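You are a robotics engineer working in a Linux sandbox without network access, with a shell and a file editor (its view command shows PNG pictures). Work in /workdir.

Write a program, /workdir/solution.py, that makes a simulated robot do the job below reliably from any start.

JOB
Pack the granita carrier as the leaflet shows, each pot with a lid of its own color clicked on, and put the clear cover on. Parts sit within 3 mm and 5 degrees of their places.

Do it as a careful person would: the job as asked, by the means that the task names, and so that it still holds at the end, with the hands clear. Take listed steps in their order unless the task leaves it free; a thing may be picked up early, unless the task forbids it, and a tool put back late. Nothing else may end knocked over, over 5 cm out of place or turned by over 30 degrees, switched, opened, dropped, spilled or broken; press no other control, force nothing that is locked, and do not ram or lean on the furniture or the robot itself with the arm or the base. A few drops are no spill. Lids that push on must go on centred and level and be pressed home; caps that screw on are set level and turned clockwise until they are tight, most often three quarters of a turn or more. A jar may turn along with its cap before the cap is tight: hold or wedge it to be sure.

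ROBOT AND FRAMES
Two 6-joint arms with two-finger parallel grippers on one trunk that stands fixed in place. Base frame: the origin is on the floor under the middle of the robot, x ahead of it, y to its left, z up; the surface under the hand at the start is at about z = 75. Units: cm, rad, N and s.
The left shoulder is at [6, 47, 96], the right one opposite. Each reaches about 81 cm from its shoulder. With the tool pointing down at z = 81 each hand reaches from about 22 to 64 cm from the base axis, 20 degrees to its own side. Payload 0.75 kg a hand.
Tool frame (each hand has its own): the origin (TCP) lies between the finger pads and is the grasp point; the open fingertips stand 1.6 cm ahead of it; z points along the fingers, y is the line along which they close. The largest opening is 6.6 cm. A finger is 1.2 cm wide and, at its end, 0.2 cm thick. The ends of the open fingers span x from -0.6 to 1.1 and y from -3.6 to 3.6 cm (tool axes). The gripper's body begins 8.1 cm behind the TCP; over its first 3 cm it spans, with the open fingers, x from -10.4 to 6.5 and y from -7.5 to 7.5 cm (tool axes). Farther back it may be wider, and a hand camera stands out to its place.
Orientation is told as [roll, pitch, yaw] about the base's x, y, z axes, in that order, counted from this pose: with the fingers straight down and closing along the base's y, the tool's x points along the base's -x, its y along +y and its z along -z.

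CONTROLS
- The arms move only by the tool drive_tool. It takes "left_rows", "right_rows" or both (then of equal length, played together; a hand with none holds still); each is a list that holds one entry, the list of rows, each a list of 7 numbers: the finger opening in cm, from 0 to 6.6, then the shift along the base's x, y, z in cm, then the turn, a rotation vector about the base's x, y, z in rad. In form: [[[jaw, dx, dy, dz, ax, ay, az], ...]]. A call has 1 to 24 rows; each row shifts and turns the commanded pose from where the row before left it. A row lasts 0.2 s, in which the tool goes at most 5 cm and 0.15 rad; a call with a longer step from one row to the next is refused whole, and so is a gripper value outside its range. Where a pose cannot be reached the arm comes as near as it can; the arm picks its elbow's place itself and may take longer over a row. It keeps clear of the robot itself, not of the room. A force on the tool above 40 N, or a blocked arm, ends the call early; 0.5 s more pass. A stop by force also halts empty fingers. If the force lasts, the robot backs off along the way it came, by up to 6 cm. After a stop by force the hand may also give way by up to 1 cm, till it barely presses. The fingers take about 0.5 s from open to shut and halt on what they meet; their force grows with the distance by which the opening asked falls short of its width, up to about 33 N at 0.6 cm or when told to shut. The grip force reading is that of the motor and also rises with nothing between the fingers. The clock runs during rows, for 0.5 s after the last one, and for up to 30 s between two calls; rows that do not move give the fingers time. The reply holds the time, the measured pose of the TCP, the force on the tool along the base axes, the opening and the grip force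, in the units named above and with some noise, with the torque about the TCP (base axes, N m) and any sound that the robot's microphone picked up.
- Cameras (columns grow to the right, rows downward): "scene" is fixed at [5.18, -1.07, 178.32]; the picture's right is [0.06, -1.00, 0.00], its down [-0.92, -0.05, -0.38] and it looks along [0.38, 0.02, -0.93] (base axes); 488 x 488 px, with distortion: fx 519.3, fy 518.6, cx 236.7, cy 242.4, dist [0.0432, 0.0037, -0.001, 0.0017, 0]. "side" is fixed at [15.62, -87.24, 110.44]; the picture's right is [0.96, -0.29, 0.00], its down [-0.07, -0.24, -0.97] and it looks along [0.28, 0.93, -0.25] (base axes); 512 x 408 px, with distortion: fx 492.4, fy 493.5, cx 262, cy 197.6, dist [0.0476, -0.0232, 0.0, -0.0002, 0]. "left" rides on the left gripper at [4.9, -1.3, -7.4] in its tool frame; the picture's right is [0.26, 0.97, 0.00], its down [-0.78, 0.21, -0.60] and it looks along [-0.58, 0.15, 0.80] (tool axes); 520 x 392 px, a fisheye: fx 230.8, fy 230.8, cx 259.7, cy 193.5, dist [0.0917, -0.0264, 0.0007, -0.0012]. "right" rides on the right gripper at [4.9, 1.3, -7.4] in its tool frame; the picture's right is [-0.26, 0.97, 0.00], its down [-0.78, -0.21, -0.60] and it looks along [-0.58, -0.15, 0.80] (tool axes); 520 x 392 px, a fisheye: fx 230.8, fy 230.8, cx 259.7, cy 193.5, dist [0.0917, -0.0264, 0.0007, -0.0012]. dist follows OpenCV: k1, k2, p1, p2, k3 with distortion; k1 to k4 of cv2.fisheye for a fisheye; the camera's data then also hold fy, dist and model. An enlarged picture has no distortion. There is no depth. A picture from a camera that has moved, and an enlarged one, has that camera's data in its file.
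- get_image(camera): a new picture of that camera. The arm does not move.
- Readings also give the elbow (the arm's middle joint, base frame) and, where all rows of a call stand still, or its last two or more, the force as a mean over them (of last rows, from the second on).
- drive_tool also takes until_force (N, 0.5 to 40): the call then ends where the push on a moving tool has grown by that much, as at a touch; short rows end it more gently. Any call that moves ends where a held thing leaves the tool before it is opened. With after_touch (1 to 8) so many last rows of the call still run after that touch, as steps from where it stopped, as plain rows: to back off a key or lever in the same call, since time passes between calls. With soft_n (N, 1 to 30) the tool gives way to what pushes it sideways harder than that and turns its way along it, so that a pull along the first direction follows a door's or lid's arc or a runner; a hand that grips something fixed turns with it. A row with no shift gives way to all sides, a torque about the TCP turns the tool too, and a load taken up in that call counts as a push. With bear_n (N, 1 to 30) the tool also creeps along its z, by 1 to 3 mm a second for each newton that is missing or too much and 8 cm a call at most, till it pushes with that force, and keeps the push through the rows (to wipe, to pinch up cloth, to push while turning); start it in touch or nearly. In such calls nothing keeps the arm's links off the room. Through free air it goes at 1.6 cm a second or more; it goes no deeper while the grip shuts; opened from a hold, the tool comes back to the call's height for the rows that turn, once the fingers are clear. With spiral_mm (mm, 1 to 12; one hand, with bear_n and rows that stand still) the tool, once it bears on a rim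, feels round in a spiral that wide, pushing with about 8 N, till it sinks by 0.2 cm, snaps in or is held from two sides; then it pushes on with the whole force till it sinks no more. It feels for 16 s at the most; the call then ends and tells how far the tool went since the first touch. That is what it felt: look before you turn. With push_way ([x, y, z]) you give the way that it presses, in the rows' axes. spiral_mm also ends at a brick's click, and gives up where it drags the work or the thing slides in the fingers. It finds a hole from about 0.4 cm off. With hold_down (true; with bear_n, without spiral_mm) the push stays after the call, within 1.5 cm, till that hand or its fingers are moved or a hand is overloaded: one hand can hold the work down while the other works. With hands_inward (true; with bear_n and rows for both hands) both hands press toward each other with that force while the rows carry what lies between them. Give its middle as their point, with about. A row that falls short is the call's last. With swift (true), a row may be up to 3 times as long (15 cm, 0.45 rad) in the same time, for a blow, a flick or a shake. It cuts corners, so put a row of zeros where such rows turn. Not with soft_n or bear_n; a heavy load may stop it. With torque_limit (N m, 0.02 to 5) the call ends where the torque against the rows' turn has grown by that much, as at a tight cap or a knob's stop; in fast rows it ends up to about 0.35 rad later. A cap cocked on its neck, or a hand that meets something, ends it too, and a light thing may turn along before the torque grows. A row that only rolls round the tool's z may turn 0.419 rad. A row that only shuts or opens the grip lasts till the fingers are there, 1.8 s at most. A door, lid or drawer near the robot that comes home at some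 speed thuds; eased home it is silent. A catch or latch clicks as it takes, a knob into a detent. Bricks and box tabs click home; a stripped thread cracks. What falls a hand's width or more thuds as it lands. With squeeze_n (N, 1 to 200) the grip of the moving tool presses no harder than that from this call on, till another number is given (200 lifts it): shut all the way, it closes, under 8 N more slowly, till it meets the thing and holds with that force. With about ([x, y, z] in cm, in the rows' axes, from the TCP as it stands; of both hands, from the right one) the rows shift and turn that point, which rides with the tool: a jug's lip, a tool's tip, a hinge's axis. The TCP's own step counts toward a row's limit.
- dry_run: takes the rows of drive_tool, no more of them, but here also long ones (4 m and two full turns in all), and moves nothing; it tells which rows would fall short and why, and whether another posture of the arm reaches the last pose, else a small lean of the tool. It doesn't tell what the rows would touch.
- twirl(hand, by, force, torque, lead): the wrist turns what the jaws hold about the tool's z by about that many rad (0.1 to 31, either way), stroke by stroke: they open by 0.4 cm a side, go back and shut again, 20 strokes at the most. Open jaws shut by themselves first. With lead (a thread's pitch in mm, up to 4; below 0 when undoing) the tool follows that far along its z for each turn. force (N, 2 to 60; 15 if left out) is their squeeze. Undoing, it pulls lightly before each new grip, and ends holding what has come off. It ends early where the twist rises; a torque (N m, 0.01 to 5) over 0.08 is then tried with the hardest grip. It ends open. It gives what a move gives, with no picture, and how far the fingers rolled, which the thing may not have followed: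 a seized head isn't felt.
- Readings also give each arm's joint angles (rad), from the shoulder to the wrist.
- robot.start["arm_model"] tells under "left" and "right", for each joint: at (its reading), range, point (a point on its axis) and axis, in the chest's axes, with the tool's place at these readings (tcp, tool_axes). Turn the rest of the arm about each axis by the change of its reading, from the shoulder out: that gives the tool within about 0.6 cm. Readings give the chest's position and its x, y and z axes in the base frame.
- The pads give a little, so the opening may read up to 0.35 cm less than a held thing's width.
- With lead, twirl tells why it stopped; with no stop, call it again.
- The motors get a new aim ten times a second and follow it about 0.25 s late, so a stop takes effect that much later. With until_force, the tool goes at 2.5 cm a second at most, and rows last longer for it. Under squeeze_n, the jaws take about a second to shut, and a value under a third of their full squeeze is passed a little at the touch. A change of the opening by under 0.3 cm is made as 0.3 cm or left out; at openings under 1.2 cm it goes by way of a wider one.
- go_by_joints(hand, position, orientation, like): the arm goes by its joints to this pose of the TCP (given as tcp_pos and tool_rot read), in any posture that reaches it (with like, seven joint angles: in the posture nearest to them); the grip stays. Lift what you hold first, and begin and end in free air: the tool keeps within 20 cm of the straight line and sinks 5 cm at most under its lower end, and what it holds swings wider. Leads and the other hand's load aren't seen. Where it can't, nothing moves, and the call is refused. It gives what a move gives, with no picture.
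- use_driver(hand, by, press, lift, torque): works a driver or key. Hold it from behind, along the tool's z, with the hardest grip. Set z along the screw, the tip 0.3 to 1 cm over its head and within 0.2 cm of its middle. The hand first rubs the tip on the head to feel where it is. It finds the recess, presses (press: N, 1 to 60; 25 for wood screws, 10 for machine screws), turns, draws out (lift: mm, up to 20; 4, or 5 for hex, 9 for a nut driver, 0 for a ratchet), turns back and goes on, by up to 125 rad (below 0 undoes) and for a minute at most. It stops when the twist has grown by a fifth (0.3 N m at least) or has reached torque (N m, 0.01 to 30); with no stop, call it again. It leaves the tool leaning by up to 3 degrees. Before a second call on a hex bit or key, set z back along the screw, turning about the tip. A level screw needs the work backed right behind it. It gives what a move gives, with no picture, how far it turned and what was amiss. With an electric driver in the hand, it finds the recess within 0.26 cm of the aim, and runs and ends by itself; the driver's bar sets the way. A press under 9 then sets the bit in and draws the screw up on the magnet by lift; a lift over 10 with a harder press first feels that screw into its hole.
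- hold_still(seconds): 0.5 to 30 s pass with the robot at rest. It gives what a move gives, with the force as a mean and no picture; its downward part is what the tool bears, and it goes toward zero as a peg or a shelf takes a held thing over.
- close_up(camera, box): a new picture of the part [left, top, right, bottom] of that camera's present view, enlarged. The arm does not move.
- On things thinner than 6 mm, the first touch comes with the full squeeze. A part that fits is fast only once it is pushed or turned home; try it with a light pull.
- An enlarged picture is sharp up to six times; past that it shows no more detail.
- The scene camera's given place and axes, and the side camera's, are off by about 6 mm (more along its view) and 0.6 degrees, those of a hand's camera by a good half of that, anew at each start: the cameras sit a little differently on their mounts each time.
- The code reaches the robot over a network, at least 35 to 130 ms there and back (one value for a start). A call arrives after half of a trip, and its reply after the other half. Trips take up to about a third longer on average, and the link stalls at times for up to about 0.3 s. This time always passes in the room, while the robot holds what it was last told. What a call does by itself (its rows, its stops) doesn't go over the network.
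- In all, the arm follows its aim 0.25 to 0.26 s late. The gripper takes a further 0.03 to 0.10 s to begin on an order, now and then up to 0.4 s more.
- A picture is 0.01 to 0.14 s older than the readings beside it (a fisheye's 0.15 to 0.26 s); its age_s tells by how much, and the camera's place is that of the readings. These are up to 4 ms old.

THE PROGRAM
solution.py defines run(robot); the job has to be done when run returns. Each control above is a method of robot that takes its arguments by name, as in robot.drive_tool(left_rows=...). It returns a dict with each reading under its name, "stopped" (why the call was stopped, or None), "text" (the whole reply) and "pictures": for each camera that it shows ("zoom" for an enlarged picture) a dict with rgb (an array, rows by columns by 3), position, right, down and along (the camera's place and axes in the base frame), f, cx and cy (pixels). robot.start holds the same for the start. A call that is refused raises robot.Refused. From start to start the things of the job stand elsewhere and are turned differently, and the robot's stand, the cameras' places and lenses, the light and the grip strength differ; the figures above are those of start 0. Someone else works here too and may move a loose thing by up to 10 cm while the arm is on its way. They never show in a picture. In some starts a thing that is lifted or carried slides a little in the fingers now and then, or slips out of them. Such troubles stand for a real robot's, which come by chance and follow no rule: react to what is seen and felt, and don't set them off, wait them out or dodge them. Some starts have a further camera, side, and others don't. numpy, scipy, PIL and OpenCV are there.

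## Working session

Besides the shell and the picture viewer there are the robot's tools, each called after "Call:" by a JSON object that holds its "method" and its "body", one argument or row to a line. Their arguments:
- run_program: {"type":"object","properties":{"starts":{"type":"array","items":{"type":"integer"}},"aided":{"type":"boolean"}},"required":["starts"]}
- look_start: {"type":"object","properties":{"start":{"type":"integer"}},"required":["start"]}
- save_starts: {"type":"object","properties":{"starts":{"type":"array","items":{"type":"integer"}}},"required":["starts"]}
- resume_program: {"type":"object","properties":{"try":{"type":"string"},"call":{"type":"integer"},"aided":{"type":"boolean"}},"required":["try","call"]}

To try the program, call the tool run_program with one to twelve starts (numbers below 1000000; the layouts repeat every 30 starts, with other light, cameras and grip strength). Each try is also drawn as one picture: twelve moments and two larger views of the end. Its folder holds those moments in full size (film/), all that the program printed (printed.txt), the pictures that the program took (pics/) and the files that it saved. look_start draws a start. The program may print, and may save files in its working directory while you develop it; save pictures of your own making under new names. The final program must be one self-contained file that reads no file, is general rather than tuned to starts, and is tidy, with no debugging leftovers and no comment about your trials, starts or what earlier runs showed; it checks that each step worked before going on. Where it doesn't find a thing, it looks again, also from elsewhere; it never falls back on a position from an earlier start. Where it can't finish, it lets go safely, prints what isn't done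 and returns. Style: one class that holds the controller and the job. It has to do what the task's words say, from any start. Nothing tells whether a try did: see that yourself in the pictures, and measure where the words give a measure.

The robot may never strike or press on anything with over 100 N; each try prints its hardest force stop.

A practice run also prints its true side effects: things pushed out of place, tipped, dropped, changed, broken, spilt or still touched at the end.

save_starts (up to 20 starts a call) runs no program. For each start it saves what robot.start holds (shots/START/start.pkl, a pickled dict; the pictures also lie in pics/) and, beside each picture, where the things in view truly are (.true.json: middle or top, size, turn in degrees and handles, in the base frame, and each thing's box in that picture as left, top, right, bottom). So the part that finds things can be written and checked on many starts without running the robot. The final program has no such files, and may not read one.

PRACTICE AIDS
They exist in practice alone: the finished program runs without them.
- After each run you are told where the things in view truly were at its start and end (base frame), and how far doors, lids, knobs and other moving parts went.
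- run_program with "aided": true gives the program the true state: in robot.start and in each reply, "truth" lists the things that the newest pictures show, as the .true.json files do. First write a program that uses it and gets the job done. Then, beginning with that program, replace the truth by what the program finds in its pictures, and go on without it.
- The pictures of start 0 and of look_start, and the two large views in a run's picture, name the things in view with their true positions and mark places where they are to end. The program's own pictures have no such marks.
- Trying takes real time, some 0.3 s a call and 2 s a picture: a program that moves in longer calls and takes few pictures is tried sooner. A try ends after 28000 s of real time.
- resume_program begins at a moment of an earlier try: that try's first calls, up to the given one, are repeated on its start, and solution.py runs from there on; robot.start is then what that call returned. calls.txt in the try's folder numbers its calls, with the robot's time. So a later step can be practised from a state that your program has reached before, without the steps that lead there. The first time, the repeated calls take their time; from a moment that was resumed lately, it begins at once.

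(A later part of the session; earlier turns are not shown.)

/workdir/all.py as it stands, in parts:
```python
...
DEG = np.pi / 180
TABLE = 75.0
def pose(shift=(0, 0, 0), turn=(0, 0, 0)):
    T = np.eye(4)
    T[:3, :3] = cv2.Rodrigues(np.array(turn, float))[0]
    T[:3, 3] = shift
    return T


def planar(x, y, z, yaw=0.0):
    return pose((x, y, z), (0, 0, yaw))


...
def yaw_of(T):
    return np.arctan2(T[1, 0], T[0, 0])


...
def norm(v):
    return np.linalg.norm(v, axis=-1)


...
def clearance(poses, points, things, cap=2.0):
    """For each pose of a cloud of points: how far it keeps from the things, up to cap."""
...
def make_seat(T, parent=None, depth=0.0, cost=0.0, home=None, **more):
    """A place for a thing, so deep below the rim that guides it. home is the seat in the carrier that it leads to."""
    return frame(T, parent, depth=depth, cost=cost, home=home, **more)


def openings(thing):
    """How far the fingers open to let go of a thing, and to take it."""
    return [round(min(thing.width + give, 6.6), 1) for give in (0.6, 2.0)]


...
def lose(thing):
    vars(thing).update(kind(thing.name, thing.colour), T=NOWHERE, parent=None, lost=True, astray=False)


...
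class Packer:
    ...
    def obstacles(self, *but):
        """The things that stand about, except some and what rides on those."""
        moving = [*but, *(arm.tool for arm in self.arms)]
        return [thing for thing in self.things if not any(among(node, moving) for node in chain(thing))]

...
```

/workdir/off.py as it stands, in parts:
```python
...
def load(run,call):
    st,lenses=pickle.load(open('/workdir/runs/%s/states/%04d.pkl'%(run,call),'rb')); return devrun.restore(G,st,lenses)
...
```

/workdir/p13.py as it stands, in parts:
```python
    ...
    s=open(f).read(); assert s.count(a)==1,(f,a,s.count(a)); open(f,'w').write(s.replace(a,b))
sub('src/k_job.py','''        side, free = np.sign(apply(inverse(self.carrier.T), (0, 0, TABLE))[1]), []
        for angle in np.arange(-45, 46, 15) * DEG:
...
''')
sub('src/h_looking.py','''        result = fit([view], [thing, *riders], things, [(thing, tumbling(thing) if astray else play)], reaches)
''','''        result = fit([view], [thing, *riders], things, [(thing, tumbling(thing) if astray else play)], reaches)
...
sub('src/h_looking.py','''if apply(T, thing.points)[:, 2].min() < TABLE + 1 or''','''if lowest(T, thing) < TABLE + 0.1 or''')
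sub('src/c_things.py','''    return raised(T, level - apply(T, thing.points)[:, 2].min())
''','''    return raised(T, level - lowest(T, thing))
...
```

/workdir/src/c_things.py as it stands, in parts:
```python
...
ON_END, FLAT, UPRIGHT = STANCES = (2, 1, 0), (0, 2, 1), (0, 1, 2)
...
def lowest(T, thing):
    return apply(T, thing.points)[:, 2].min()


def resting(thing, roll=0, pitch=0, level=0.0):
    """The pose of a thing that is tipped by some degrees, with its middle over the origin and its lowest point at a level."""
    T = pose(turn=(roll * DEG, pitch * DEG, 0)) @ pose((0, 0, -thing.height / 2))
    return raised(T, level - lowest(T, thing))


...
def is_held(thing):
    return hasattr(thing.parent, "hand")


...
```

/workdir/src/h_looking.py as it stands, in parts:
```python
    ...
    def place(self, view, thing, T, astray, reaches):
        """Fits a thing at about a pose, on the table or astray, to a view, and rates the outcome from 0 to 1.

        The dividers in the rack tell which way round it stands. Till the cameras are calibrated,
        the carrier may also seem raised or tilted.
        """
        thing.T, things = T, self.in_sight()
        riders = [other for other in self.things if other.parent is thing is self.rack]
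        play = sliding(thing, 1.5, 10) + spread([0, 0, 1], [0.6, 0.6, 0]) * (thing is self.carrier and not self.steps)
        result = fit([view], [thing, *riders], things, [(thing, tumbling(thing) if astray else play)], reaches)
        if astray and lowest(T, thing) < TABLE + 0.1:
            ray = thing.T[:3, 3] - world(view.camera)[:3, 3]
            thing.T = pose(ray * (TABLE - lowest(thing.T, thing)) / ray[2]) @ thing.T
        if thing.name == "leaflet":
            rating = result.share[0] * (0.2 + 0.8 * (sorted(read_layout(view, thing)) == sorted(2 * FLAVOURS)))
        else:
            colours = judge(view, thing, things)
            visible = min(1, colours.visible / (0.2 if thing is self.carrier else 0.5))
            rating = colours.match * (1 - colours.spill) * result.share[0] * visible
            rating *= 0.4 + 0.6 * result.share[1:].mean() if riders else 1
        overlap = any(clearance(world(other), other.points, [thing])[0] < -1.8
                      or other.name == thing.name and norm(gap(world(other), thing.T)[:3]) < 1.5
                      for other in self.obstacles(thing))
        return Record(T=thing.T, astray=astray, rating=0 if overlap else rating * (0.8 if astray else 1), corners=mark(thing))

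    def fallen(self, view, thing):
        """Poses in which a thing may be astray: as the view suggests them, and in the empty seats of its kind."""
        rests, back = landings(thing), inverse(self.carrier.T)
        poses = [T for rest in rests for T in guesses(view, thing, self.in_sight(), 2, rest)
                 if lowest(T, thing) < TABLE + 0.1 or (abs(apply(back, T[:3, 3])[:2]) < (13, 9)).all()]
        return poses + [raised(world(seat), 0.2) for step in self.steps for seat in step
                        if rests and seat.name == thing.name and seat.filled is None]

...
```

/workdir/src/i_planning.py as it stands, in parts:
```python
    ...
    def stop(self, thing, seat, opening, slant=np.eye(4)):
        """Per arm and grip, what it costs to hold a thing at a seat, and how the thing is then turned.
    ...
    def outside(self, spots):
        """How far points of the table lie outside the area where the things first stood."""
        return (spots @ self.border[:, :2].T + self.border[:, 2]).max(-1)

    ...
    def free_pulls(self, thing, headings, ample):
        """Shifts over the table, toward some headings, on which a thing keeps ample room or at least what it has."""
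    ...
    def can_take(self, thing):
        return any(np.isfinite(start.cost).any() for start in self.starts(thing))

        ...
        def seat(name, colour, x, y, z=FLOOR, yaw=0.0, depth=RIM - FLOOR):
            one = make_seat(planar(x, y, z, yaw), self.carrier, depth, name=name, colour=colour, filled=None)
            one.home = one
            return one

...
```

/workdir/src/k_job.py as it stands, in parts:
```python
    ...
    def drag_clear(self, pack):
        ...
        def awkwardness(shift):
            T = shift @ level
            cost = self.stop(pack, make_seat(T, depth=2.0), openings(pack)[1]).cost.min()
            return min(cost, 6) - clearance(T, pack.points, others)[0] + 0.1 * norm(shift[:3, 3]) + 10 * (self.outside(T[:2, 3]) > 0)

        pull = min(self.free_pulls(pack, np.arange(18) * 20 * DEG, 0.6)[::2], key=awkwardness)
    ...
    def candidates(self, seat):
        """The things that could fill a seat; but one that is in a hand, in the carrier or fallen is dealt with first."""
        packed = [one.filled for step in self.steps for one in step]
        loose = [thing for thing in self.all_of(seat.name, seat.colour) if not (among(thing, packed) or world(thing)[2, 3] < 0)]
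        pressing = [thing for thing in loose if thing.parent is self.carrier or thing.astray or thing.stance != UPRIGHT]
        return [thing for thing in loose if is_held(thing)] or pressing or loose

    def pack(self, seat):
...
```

```bash
cd /workdir; cat > t80.py <<'EOF'
from off import *
for run,call,mid,tilt,yaw in (('056_start178',280,(49.9,-18.2,77.4),32,-6),('056_start178',280,(42,-19.5,75.9),0,-6)):
    P=load(run,call)
    pack=[t for t in P.things if t.astray][0]
    lose([t for t in P.things if t.name=='freezer pack' and t is not pack][0])
    pack.T=pose(mid)@pose(turn=(0,0,yaw*DEG))@pose(turn=(tilt*DEG,0,0))@pose((0,0,-0.89))
    print(P.can_take(pack)); others=P.obstacles(pack)
    level = planar(*pack.T[:2, 3], TABLE, yaw_of(pack.T))
    t=time.time(); out=[]
    for shift in P.free_pulls(pack, np.arange(18) * 20 * DEG, 0.6)[::2]:
        T=shift@level
        cost = P.stop(pack, make_seat(T, depth=2.0), openings(pack)[1]).cost.min()
        out.append((min(cost, 6) - clearance(T, pack.points, others)[0] + 0.1 * norm(shift[:3, 3]) + 10 * (P.outside(T[:2, 3]) > 0),cost,*shift[:2,3],*T[:2,3],P.outside(T[:2,3])))
    print(len(out),time.time()-t); print(np.array(sorted(out))[:5])
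print('map')
for y in np.arange(-17,-24,-0.5):
    print(y,' '.join('%4.1f'%P.stop(pack, make_seat(planar(x,y,TABLE,-6*DEG), depth=2.0), 6.6).cost.min() for x in range(28,66,3)))
EOF
python3 t80.py
```

```text
False
80 4.113686561584473
[[ -0.93   0.45  -4.7   -1.71  45.25 -19.44 -17.56]
 [ -0.4    0.82  -5.64  -2.05  44.31 -19.78 -16.63]
 [ -0.18   1.57   0.43  -2.46  50.38 -20.19 -16.44]
 [ -0.13   1.62  -0.43  -2.46  49.52 -20.19 -17.28]
 [ -0.12   1.43  -2.3   -1.93  47.65 -19.66 -19.22]]
True
100 4.939494609832764
[[ -1.18   0.47   3.     0.    45.   -19.5  -17.31]
 [ -1.02   0.07   1.88   0.68  43.88 -18.82 -16.19]
 [ -0.91   0.37   2.     0.    44.   -19.5  -16.31]
 [ -0.66   0.8    4.     0.    46.   -19.5  -18.31]
 [ -0.47   0.4    2.82   1.03  44.82 -18.47 -17.12]]
map
-17.0  0.1  0.8  inf  0.3  0.4  0.0  inf  inf  inf  inf  inf  inf  inf
-17.5  0.1  0.9  inf  0.3  0.3  0.0  2.0  inf  inf  inf  inf  inf  inf
-18.0  0.1  1.0  inf  0.3  0.2  0.0  inf  inf  inf  inf  inf  inf  inf
-18.5  0.1  1.1  inf  0.4  0.2  0.0  inf  inf  inf  inf  inf  inf  2.9
-19.0  0.1  0.9  inf  1.0  0.2  0.0  1.5  inf  inf  inf  inf  inf  2.0
-19.5  0.1  0.5  1.6  inf  0.4  0.4  0.8  inf  inf  inf  inf  inf  1.9
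-20.0  0.1  0.4  1.1  1.5  0.6  0.7  1.2  1.1  inf  inf  inf  inf  1.7
-20.5  0.1  0.2  0.7  1.1  1.0  1.1  inf  inf  inf  inf  inf  inf  inf
-21.0  0.0  0.2  0.8  0.8  inf  inf  inf  inf  inf  inf  inf  inf  inf
-21.5  0.0  0.3  1.1  0.9  inf  inf  inf  inf  inf  inf  inf  inf  inf
-22.0  0.0  0.4  1.8  0.8  inf  inf  inf  inf  inf  inf  inf  inf  inf
-22.5  0.0  0.4  inf  0.8  inf  inf  inf  inf  inf  inf  inf  inf  inf
-23.0  0.0  0.4  inf  0.8  inf  inf  inf  inf  inf  inf  inf  inf  inf
-23.5  0.1  0.4  inf  0.8  inf  inf  inf  inf  inf  inf  inf  inf  inf
```

```bash
cd /workdir; python3 - <<'EOF'
def sub(f,a,b):
    s=open(f).read(); assert s.count(a)==1,(f,a,s.count(a)); open(f,'w').write(s.replace(a,b))
sub('src/k_job.py','''        """The things that could fill a seat; but one that is in a hand, in the carrier or fallen is dealt with first."""
''','''        """The things that could fill a seat. One in a hand or in the carrier comes first, one fallen on the table last."""
''')
sub('src/k_job.py','''        pressing = [thing for thing in loose if thing.parent is self.carrier or thing.astray or thing.stance != UPRIGHT]
        return [thing for thing in loose if is_held(thing)] or pressing or loose
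''','''        inside = [thing for thing in loose if thing.parent is self.carrier or thing.astray and not is_on_table(thing.T, thing)]
        return list(filter(is_held, loose)) or inside or [thing for thing in loose if not thing.astray] or loose
''')
sub('src/c_things.py','''def resting(thing''','''def is_on_table(T, thing):
    return lowest(T, thing) < TABLE + 0.1


def resting(thing''')
sub('src/h_looking.py','if astray and lowest(T, thing) < TABLE + 0.1:','if astray and is_on_table(T, thing):')
sub('src/h_looking.py','if lowest(T, thing) < TABLE + 0.1 or','if is_on_table(T, thing) or')
EOF
```

```text
(no output)
```

Call:
{"method": "resume_program", "body": {
  "try": "runs/055_start178",
  "call": 241
}}

```text
start 178: the program ran to its end; ended at 938 s after 306 calls; force stops 0; side effects: none; picture: runs/058_start178/film.png
truly, at the start (base frame, cm): carrier base middle [53.1, -3.1, 77.1], turned -96.0 degrees; long divider middle [36.8, -3.1, 77.8], turned -95.0 degrees; short divider middle [32.6, 3.9, 77.8], turned -95.0 degrees; freezer pack middle [42.8, -20.9, 78.1], turned -16.0 degrees; short divider middle [31.4, -9.2, 77.8], turned -95.0 degrees; freezer pack middle [55.9, -22.1, 78.1], turned -14.0 degrees; spoon packet middle [29.4, -32.1, 77.8], turned -105.0 degrees; granita pot middle [78.1, 31.9, 77.7], turned -134.0 degrees; granita pot middle [56.6, 19.0, 77.7], turned -89.0 degrees; granita pot middle [54.8, 38.4, 77.7], turned -160.0 degrees; granita pot middle [48.5, 15.2, 77.7], turned -76.0 degrees; granita pot middle [52.6, 28.5, 77.7], turned 52.0 degrees; granita pot middle [64.4, 25.5, 77.7], turned -91.0 degrees; carrier cover middle [48.7, -34.9, 79.3], turned -1.0 degrees; pot lid middle [46.9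, 38.8, 75.8], turned -4.0 degrees; pot lid middle [32.4, 16.8, 75.8], turned -112.0 degrees
truly, at the end (base frame, cm): carrier base middle [53.1, -3.1, 77.1], turned -96.0 degrees; long divider middle [52.0, -2.9, 77.6], turned -96.0 degrees; short divider middle [51.7, -5.9, 77.6], turned 174.0 degrees; freezer pack middle [51.0, -13.1, 79.1], turned -7.0 degrees; short divider middle [52.4, 0.0, 77.6], turned -6.0 degrees; freezer pack middle [53.1, 7.2, 79.1], turned -6.0 degrees; spoon packet middle [29.4, -32.1, 77.8], turned -105.0 degrees; granita pot middle [78.1, 31.9, 77.7], turned -134.0 degrees; granita pot middle [56.6, 19.0, 77.7], turned -89.0 degrees; granita pot middle [54.8, 38.4, 77.7], turned -160.0 degrees; granita pot middle [48.5, 15.2, 77.7], turned -76.0 degrees; granita pot middle [52.6, 28.5, 77.7], turned 52.0 degrees; granita pot middle [64.4, 25.5, 77.7], turned -91.0 degrees; carrier cover middle [48.7, -34.9, 79.3], turned -1.0 degrees; pot lid middle [46.9, 38.8, 75.8], turned -4.0 degrees; pot lid middle [32.4, 16.8, 75.8], turned -112.0 degrees
```

```bash
cd /workdir; grep -v -E "seek (red|green|yellow|spoon|cover|rack|leaflet|carrier)|nudge" runs/058_start178/log.txt | cut -c1-170 | head -70; echo /workdir/runs/055_start172/states/0836.pkl > resume.txt
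```

```text
  11 seek freezer pack False 0.66 [ 50.38 -15.37] -5.85 ASTRAY (0, 2, 1) 77.07 36.47
  12 seek freezer pack False 0.74 [ 43.14 -20.82] 162.90
  26 PACK step 2 call 251 t 60
  41 drag [ 7.52 -2.74] [ 50.52 -18.17  80.04] [ 50.08 -18.38  78.5 ] [ 5.   1.1 14. ]
  42 dragged [ 58.   -20.09  78.35] [-20.1  -8.2   9.2]
  44 FAILED the freezer pack has fallen where no hand can get at it
  50 seek freezer pack False 0.64 [ 53.88 -22.05] 172.48 ASTRAY (0, 2, 1) 75.30 2.67
  50 PACK step 2 call 275 t 88
  50 leg freezer pack right 15.00 4.62 [ 51.26 -12.77  76.  ]
  53   obs [1] share [0.98] n [61] fix [ 0.08  0.1   0.46 -0.18 -0.08  0.02] freez [ 0.68  1.95 -0.   -0.   -0.   -2.49] w 3.89
  55   obs [2] share [0.98] n [62] fix [-0.01  0.03 -0.08 -0.3  -0.02 -0.  ] freez [-0.37  0.46 -0.   -0.   -0.    0.17] w 3.89
  61 gripped [-0.01  0.05 -0.16] 1.72
  66 side [0.86] [ 0.71  0.08  2.   -0.01  0.33 -0.04]
  66 slide [-0.47  0.44 -0.14  0.72  0.02  0.79] [15.3]
  66   obs [3, 4, 5] share [0.92 0.92] n [ 157 1026] fix [ 0.86 -0.25 -0.81  0.23 -0.16 -0.08] freez [-0.08  0.1   0.39 -0.11  0.13  0.05] carri [ 0.02  0.03  0.    0.   
  70 side [0.9] [ 0.84  0.57  2.16 -0.03  0.33 -0.06]
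  70 slide [ 0.03 -0.02  0.11 -0.09  0.07  0.03] [15.66]
  70   obs [6, 7, 8] share [0.87 0.93] n [177 993] fix [ 0.61 -0.11 -0.79  0.22 -0.16  0.03] freez [-0.08 -0.    0.26 -0.13  0.   -0.05] carri [ 0.02  0.03  0.    0.    0
  73 aligned [-0.05  0.35 34.56 -0.51  0.53 -0.49]
  88 down [ 1.24  0.57  0.01  0.07 -0.29 -0.26] [3.8 4.4 9.1]
  92   obs [] share [0.96] n [585] fix [ 0.68 -0.23 -0.49  0.13 -0.06 -0.  ] carri [ 0.01  0.    0.    0.    0.   -0.01] w 2.44
  93 side [0.9] [ 0.39  0.7   2.4  -0.04  0.34 -0.  ]
  93 RESULT [-0.33  1.17 -0.56  0.05 -0.07 -0.34] [70.5 -0.6 76.3 -0.6 76.3 -0.5 10.1 15.2 15.5 27.2]
  93   show [9, 10, 11]
  93 PACK step 2 call 318 t 134
 106 drag [-10.   0.] [ 54.43 -18.78  78.53] [ 54.25 -18.95  77.07] [ 5.9  5.1 12.7]
 108 dragged [ 45.05 -18.7   78.55] [10.8  5.6  0.7]
 110 FAILED the freezer pack has fallen where no hand can get at it
 116 seek freezer pack False 0.65 [ 48.03 -21.78] 173.00 ASTRAY (0, 2, 1) 75.33 3.05
 116 PACK step 2 call 341 t 161
 129 drag [-1.53 -1.29] [ 48.55 -18.56  78.53] [ 48.38 -18.67  77.11] [ 4.   3.9 12.8]
 130 dragged [ 47.47 -19.49  78.54] [10.5  7.9  0.8]
 132 FAILED the freezer pack has fallen where no hand can get at it
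 138 seek freezer pack False 0.64 [ 47.98 -16.4 ] -6.69 ASTRAY (0, 2, 1) 75.36 3.24
 138 PACK step 2 call 363 t 185
 151 drag [-2.5  0. ] [ 47.8  -19.34  78.52] [ 47.57 -19.46  77.13] [ 3.8  2.4 14.2]
 152 dragged [ 46.02 -19.54  78.57] [9.5 3.2 2.4]
 154 FAILED the freezer pack has fallen where no hand can get at it
 162 seek freezer pack False 0.65 [ 46.61 -16.28] -6.84 ASTRAY (0, 2, 1) 75.37 3.32
 176 PACK step 2 call 401 t 248
 176 leg freezer pack right 30.00 7.59 [ 30.4  -21.29  80.58]
 180   obs [12, 13] share [0.96] n [129] fix [ 0.78 -1.24  0.66 -0.08 -0.09 -0.01] freez [ 0.78 -0.13 -2.98  1.65  2.85 -0.27] w 6.60
 183   obs [14, 15] share [0.96] n [131] fix [ 0.76 -1.72  0.55 -0.1  -0.05 -0.01] freez [ 0.46 -0.09 -0.53 -0.1  -0.28  0.14] w 6.60
 202 gripped [-0.09 -0.06 -0.1 ] 6.14
 206 slide [ 4.28 -0.1  -0.09  0.12  0.6  -0.17] [13.57]
 206   obs [16] share [0.97] n [104] fix [ 0.  0. -0.  0.  0.  0.] freez [ 0.02 -0.   -0.01  0.   -0.01 -0.  ] w 6.14
 214 PACK step 2 call 439 t 277
 214 leg freezer pack right 45.00 5.26 [ 26.42 -20.4   78.1 ]
 217   obs [17] share [1.] n [33] fix [ 0.02 -0.    0.06  0.01 -0.   -0.  ] freez [-0.38  0.07 -0.   -0.   -0.    0.63] w 3.80
 219   obs [18] share [1.] n [42] fix [ 0.02 -0.01  0.01  0.12  0.03 -0.  ] freez [-0.36  0.22 -0.   -0.   -0.    0.06] w 3.80
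 226 gripped [ 0.09 -0.19  0.06] 1.72
 230 slide [-0.16 -1.19 -0.99  0.27 -0.09 -2.94] [6.6]
 230   obs [19] share [0.88] n [42] fix [ 0.  0.  0. -0.  0. -0.] freez [-0.12 -0.24 -1.36  0.44  1.96 -0.28] w 1.72
 240 PACK step 2 call 465 t 302
 240 leg freezer pack right 7.50 9.26 [41.6 -2.8 75. ]
 242   obs [20] share [0.98] n [105] fix [-0.16 -0.23 -0.48  0.02 -0.02 -0.01] freez [-2.52 -3.75 -0.    0.   -0.    0.5 ] w 3.83
 244   obs [21] share [1.] n [63] fix [-0.05 -0.02 -0.1  -0.26 -0.22 -0.  ] freez [-0.87 -0.3  -0.   -0.   -0.    0.24] w 3.83
 250 gripped [ 0.04  0.05 -0.22] 1.72
 254 slide [-0.56  0.12  0.32  0.01  0.43  0.48] [9.99]
 254   obs [22] share [0.89] n [63] fix [ 0. -0.  0.  0. -0.  0.] freez [ 0.05  0.01 -0.11 -0.01 -0.23 -0.07] w 1.72
 262 PACK step 2 call 487 t 327
 262 leg freezer pack left 22.50 4.73 [53.34  7.53 76.  ]
 267   obs [23] share [0.81] n [63] fix [ 0.   -0.05  1.13  0.02  0.22  0.  ] freez [ 0.81  0.03 -0.   -0.    0.   -0.24] w 3.76
 269   obs [24] share [0.97] n [66] fix [-0.01  0.01  1.54 -0.06  0.13  0.  ] freez [-0.17 -0.14 -0.   -0.   -0.   -0.16] w 3.76
 275 gripped [ 0.04 -0.    0.03] 1.72
 280 side [0.87] [ 3.7  -5.67 -3.75  0.74  0.17  0.33]
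 280 slide [0.6  0.36 0.53 0.24 0.18 0.28] [16.89]
 280   obs [25, 26, 27] share [0.97 0.91] n [ 168 1128] fix [ 1.45  0.68 -0.19 -0.16  0.21 -0.03] freez [-0.37 -0.21  0.1  -0.16 -0.04 -0.01] carri [-0.09  0.03 -0.    0.
 284 side [0.85] [ 3.54 -5.43 -3.25  0.69  0.18  0.26]
 284 slide [-0.21  0.14  0.54  0.52  0.07 -0.14] [15.41]
```

Call:
{"method": "resume_program", "body": {
  "try": "runs/055_start172",
  "call": 852
}}

```text
start 172: the program ran to its end; ended at 1687 s after 146 calls; force stops 0; side effects: none; picture: runs/059_start172/film.png
truly, at the start (base frame, cm): carrier base middle [50.2, -0.7, 77.1], turned -88.0 degrees; long divider middle [35.3, 2.8, 77.8], turned -78.0 degrees; short divider middle [29.2, 8.2, 77.8], turned -78.0 degrees; freezer pack middle [34.8, -19.2, 78.1], turned -174.0 degrees; short divider middle [32.0, -4.7, 77.8], turned -78.0 degrees; freezer pack middle [54.6, -19.0, 78.1], turned -18.0 degrees; spoon packet middle [31.3, -30.0, 77.8], turned -101.0 degrees; granita pot middle [49.8, 33.0, 77.7], turned 11.0 degrees; granita pot middle [57.0, 21.0, 77.7], turned -123.0 degrees; granita pot middle [76.8, 32.5, 77.7], turned -160.0 degrees; granita pot middle [48.2, 23.2, 77.7], turned -76.0 degrees; granita pot middle [60.9, 42.9, 77.7], turned -31.0 degrees; granita pot middle [58.7, 34.8, 77.7], turned -55.0 degrees; carrier cover middle [50.6, -32.5, 79.3], turned -176.0 degrees; pot lid middle [47.1, 43.6, 75.8], turned 180.0 degrees; pot lid middle [30.0, 22.0, 75.8], turned -83.0 degrees
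truly, at the end (base frame, cm): carrier base middle [54.7, -1.4, 77.1], turned -87.0 degrees; long divider middle [53.6, -1.5, 77.6], turned -86.0 degrees; short divider middle [53.8, -4.5, 77.6], turned -177.0 degrees; freezer pack middle [53.2, 8.7, 79.1], turned 4.0 degrees; short divider middle [53.5, 1.5, 77.6], turned 3.0 degrees; freezer pack middle [54.4, -11.7, 79.1], turned 3.0 degrees; spoon packet middle [60.8, -1.2, 78.8], turned -87.0 degrees; granita pot middle [56.4, 4.7, 78.7], turned 15.0 degrees; granita pot middle [51.0, -7.6, 78.7], turned 171.0 degrees; granita pot middle [50.3, 4.3, 78.7], turned 154.0 degrees; granita pot middle [56.9, -7.3, 78.7], turned -104.0 degrees; granita pot middle [50.6, -1.7, 78.7], turned -27.0 degrees; granita pot middle [56.6, -1.3, 78.7], turned -30.0 degrees; carrier cover middle [50.6, -32.5, 79.3], turned -176.0 degrees; pot lid middle [50.6, -1.7, 81.7], turned -161.0 degrees; pot lid middle [51.0, -7.6, 81.7], turned 2.0 degrees
```

```bash
cd /workdir; grep -v -E "seek (spoon|cover|rack|leaflet|carrier)|nudge| obs " runs/059_start172/log.txt | cut -c1-170 | head -60; cat runs/059_start172/printed.txt | tail -3
```

```text
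  12 seek green lid False 0.96 [33.06 42.63] -0.00
  13 seek yellow lid False 0.94 [40.68 34.21] 0.00
  15 seek yellow lid False 0.75 [51.28 -1.39] -0.01 ASTRAY (0, 1, 2) 82.12 1.46
  15 PACK step 5 call 851 t 35
  16   show [1]
  16 REVIEW [0.82 1.   1.   1.  ] [ 5.97  1.87  1.01  5.93 -4.11  1.01 -0.06  1.92  1.  ]
  16 leg yellow lid right 37.50 5.82 [51.33 -1.31 80.85]
  43 gripped [0.04 0.14 0.01] 5.25
  47 slide [ 0.11 -0.24  0.24 -1.02 -0.75 -0.01] [8.33]
  50 slide [ 0.28  0.02 -0.09  0.35 -0.19 -0.  ] [7.03]
  53 aligned [-0.45 -0.07  9.36  0.16 -0.16  0.28]
  61 down [ 1.08  1.2   1.42  0.59 -0.09 -0.12] [7.6 6.6 5. ]
  66    SOUND heard: snap
  67 press [1.63 1.74 0.19] [ 8.5  8.2 19.9] True
  75 centred [ 0.3  -1.61 -1.  ]
  77 PACK step 5 call 913 t 93
  80   show [10]
  80 REVIEW [0.83 1.   1.   1.   1.  ] [ 5.96  1.87  1.02  5.93 -4.11  1.01 -0.06  1.92  1.    0.16 -4.07  1.  ]
  80 recentre yellow lid [ 0.16 -4.07] 7.31
  93 gripped [-0.06 -0.06 -0.05] 5.23
  94 centred [ 0.34  0.17 -0.02]
  96 PACK step 5 call 932 t 109
  99   show [13]
  99 REVIEW [0.83 1.   1.   1.   1.  ] [ 5.97  1.87  1.02  5.93 -4.1   1.01 -0.06  1.92  1.01  0.04 -4.15  1.  ]
  99 leg yellow lid left 37.50 8.84 [56.91  5.09 80.85]
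 108 gripped [ 0.02  0.03 -0.03] 5.25
 112 slide [-0.13 -0.09  0.26 -0.45  0.28  0.  ] [5.57]
 115 slide [ 0.1  -0.09  0.02 -0.42 -0.25 -0.  ] [4.97 2.12 3.79 2.89 1.07 0.35 2.25 1.82]
 120 aligned [-0.34 -0.06  9.39  0.24  0.1  -0.39]
 126 down [-0.34 -0.18  0.69  0.07  0.06 -0.22] [-16.7   9.9   3.1]
 133    SOUND heard: snap
 134 press [ 2.19 -1.5  -1.27] [ 9.9 -5.4 20.5] True
 142 centred [ 0.52  0.42 -0.32]
 146 END t 166
```

View /workdir/runs/059_start172/film.png

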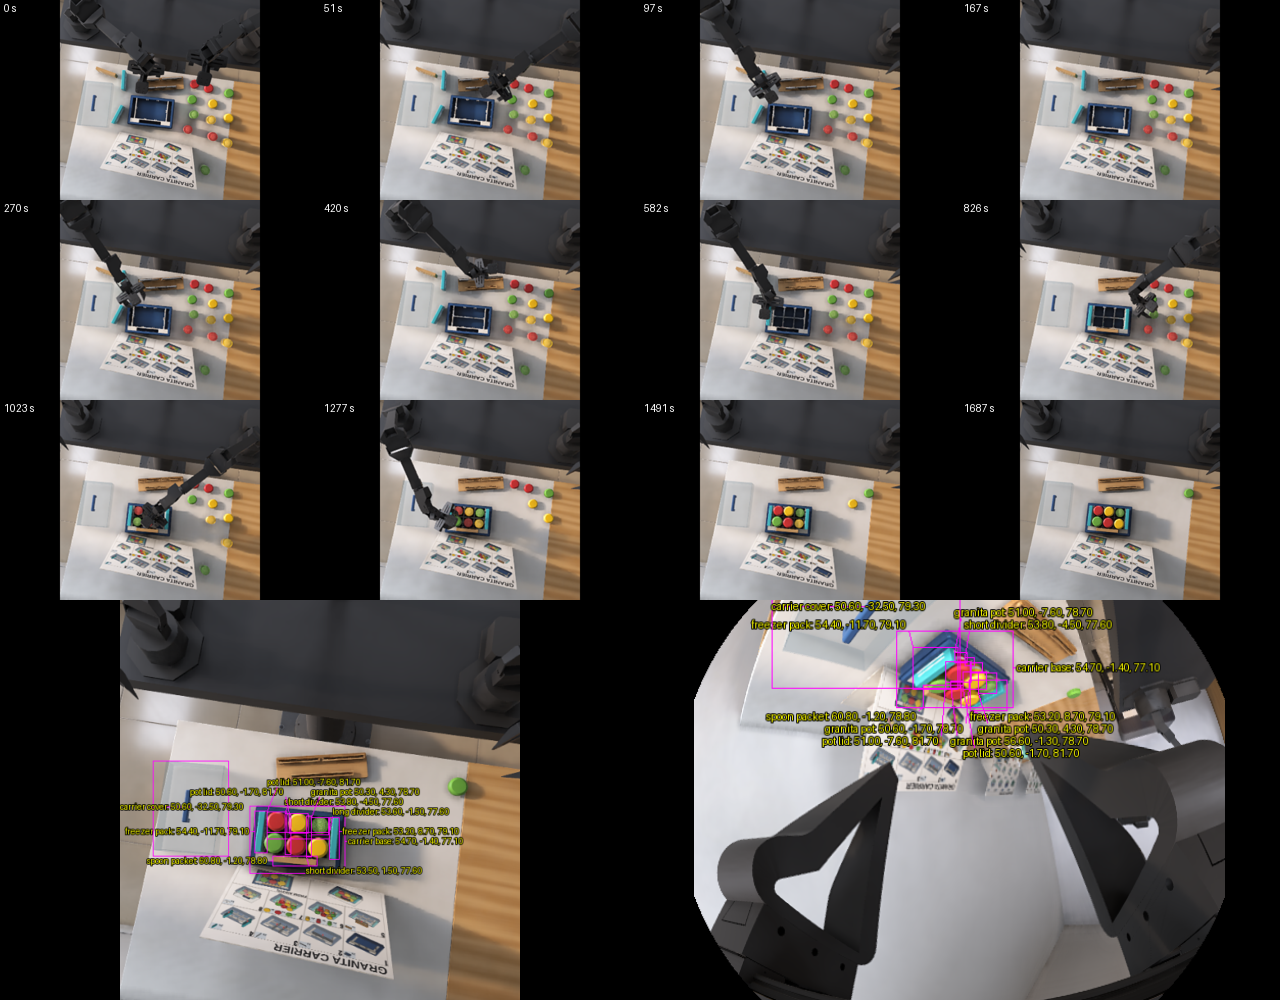

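```bash
cd /workdir; python3 - <<'EOF'
def sub(f,a,b):
    s=open(f).read(); assert s.count(a)==1,(f,a,s.count(a)); open(f,'w').write(s.replace(a,b))
sub('src/c_things.py','return lowest(T, thing) < TABLE + 0.1','return lowest(T, thing) < TABLE + 0.6')
sub('src/h_looking.py','if astray and is_on_table(T, thing):','if astray and (is_on_table(T, thing) or is_on_table(thing.T, thing)):')
EOF
python3 build.py cand.py; wc cand.py; awk 'length>130' cand.py | wc -l; grep -n -i -E "note|debug|show\(|# dev|trial|start [0-9]|open\(|pickle" cand.py; python3 -m pyflakes cand.py 2>&1 | head; sed -n 1,75p cand.py; cat replay.py | head -30
```

```text
kw white; kw black; kw blue; kw teal; kw wood; kw red; kw green; kw yellow; kw indexing; kw return_index; kw return_index; kw keepdims; kw order; kw keepdims; kw loss; kw f_scale; kw max_nfev; kw squeeze_n; kw squeeze_n; kw squeeze_n; kw initial; kw order; kw squeeze_n; kw squeeze_n; kw borderMode; kw position; kw orientation; kw squeeze_n; kw keepdims; 
lines 2043 long [(1893, 133)]
  2043  12969 106874 cand.py
1
1051:    def note_lag(self, arm, sense):
1066:            self.note_lag(arm, np.where(abs(recent) > 0.003, np.sign(recent), 0))
1082:            self.note_lag(arm, sense)
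1149:            self.note_lag(arm, np.zeros(6))
python3.13: No module named pyflakes
import functools
import itertools
from types import SimpleNamespace as Record

import cv2
import numpy as np
from scipy.ndimage import gaussian_filter1d
from scipy.optimize import least_squares
from scipy.spatial import ConvexHull
from scipy.spatial.transform import Rotation

# ----------------------------------------------------------------------------
# Rigid motions (cm, rad); a pose is a 4 x 4 matrix
# ----------------------------------------------------------------------------

DEG = np.pi / 180
TABLE = 75.0


def pose(shift=(0, 0, 0), turn=(0, 0, 0)):
    T = np.eye(4)
    T[:3, :3] = cv2.Rodrigues(np.array(turn, float))[0]
    T[:3, 3] = shift
    return T


def planar(x, y, z, yaw=0.0):
    return pose((x, y, z), (0, 0, yaw))


def inverse(T):
    return np.linalg.inv(T)


def apply(T, points):
    return np.asarray(points, float) @ T[:3, :3].T + T[:3, 3]


def turn_of(T):
    return Rotation.from_matrix(T[:3, :3]).as_rotvec()


def twist(T):
    return np.r_[T[:3, 3], turn_of(T)]


def gap(A, B):
    """Shift and turn, in the outer frame, that lead from pose A to pose B."""
    return np.r_[B[:3, 3] - A[:3, 3], turn_of(B @ inverse(A))]


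def nudged(T, step):
    """Pose T after a shift and a turn about its own origin, given in the outer frame."""
    out = pose(turn=step[3:]) @ T
    out[:3, 3] = T[:3, 3] + step[:3]
    return out


def raised(T, height):
    return pose((0, 0, height)) @ T


def yaw_of(T):
    return np.arctan2(T[1, 0], T[0, 0])


def tilt_of(T):
    return np.arccos(np.clip(T[2, 2], -1, 1))


def wrapped(angle, period=2 * np.pi):
    return (angle + period / 2) % period - period / 2


def norm(v):
"""replays recorded replies from a saved state up to a call, with the present sources"""
from off import *
from rk import views_of
class Stop(BaseException): pass
class Fake:
    class Refused(Exception): pass
    def __init__(s,run,first,last): s.calls,s.files=views_of(run); s.i=first; s.last=last
    def __getattr__(s,n):
        def call(**k):
            if s.i>=s.last: raise Stop()
            name,_,r=s.calls[s.i]
            if name!=n: print('diverged at',s.i,name,n); raise Stop()
            r=dict(r)
            if s.i in s.files:
                f=s.files[s.i]; p=json.load(open(f)); p['rgb']=cv2.imread(f[:-4]+'png')[:,:,::-1].copy(); r['pictures']={'zoom' if n=='close_up' else k['camera']:p}
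            s.i+=1; return r
        return call
def replay(run,last,tags=('slide',),first=None):
    sts=[int(os.path.basename(f)[:4]) for f in sorted(glob.glob('runs/%s/states/*.pkl'%run))]
    first=max(c for c in sts if c<last) if first is None else first
    P=load(run,first); P.robot=R=Fake(run,first,last); U=np.array([10,10,10,57.3,57.3,57.3])
    P.note=lambda *a: print(run,R.i,*[x*U if getattr(x,'shape',0)==(6,) else x for x in a]) if a[0] in tags else None
    try: P.advance()
    except Stop: pass
    except Failed as e: print('FAILED',e)
    return P
if __name__=='__main__':
    for a in sys.argv[1:]:
        run,c=a.split(':'); t=time.process_time(); replay(run,int(c)); print(' cpu %.0f'%(time.process_time()-t))
```

```bash
cd /workdir; python3 - <<'EOF'
def sub(f,a,b):
    s=open(f).read(); assert s.count(a)==1,(f,a,s.count(a)); open(f,'w').write(s.replace(a,b))
sub('src/k_job.py','''            cost = self.stop(pack, make_seat(T, depth=2.0), openings(pack)[1]).cost.min()
            return min(cost, 6) - clearance(T, pack.points, others)[0] + 0.1 * norm(shift[:3, 3]) + 10 * (self.outside(T[:2, 3]) > 0)
''','''            cost = min(self.stop(pack, make_seat(T, depth=2.0), openings(pack)[1]).cost.min(), 6)
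            return cost - clearance(T, pack.points, others)[0] + 0.1 * norm(shift[:3, 3]) + 10 * (self.outside(T[:2, 3]) > 0)
''')
EOF
sed -i 's/note_lag/learn_lag/g' src/*.py; grep -l note_lag *.py; python3 build.py solution.py | tail -1; cp -r src src_v12; cp solution.py cand_v12.py; python3 -c "import ast;ast.parse(open('solution.py').read())"; tail -12 solution.py
```

```text
all.py
cand.py
final.py
good_045.py
good_051.py
good_052.py
new.py
lines 2043 long []
                upset = None
                self.advance()
            except (Failed, self.robot.Refused) as reason:
                upset, self.mishaps = reason, self.mishaps + 1
        self.wind_up()
        if upset:
            left = [label(seat) for step in self.steps for seat in step if seat.filled is None]
            print(f"Gave up: {upset}. Not packed: {', '.join(left) if self.steps else 'everything'}.")


def run(robot):
    Packer(robot).run()
```

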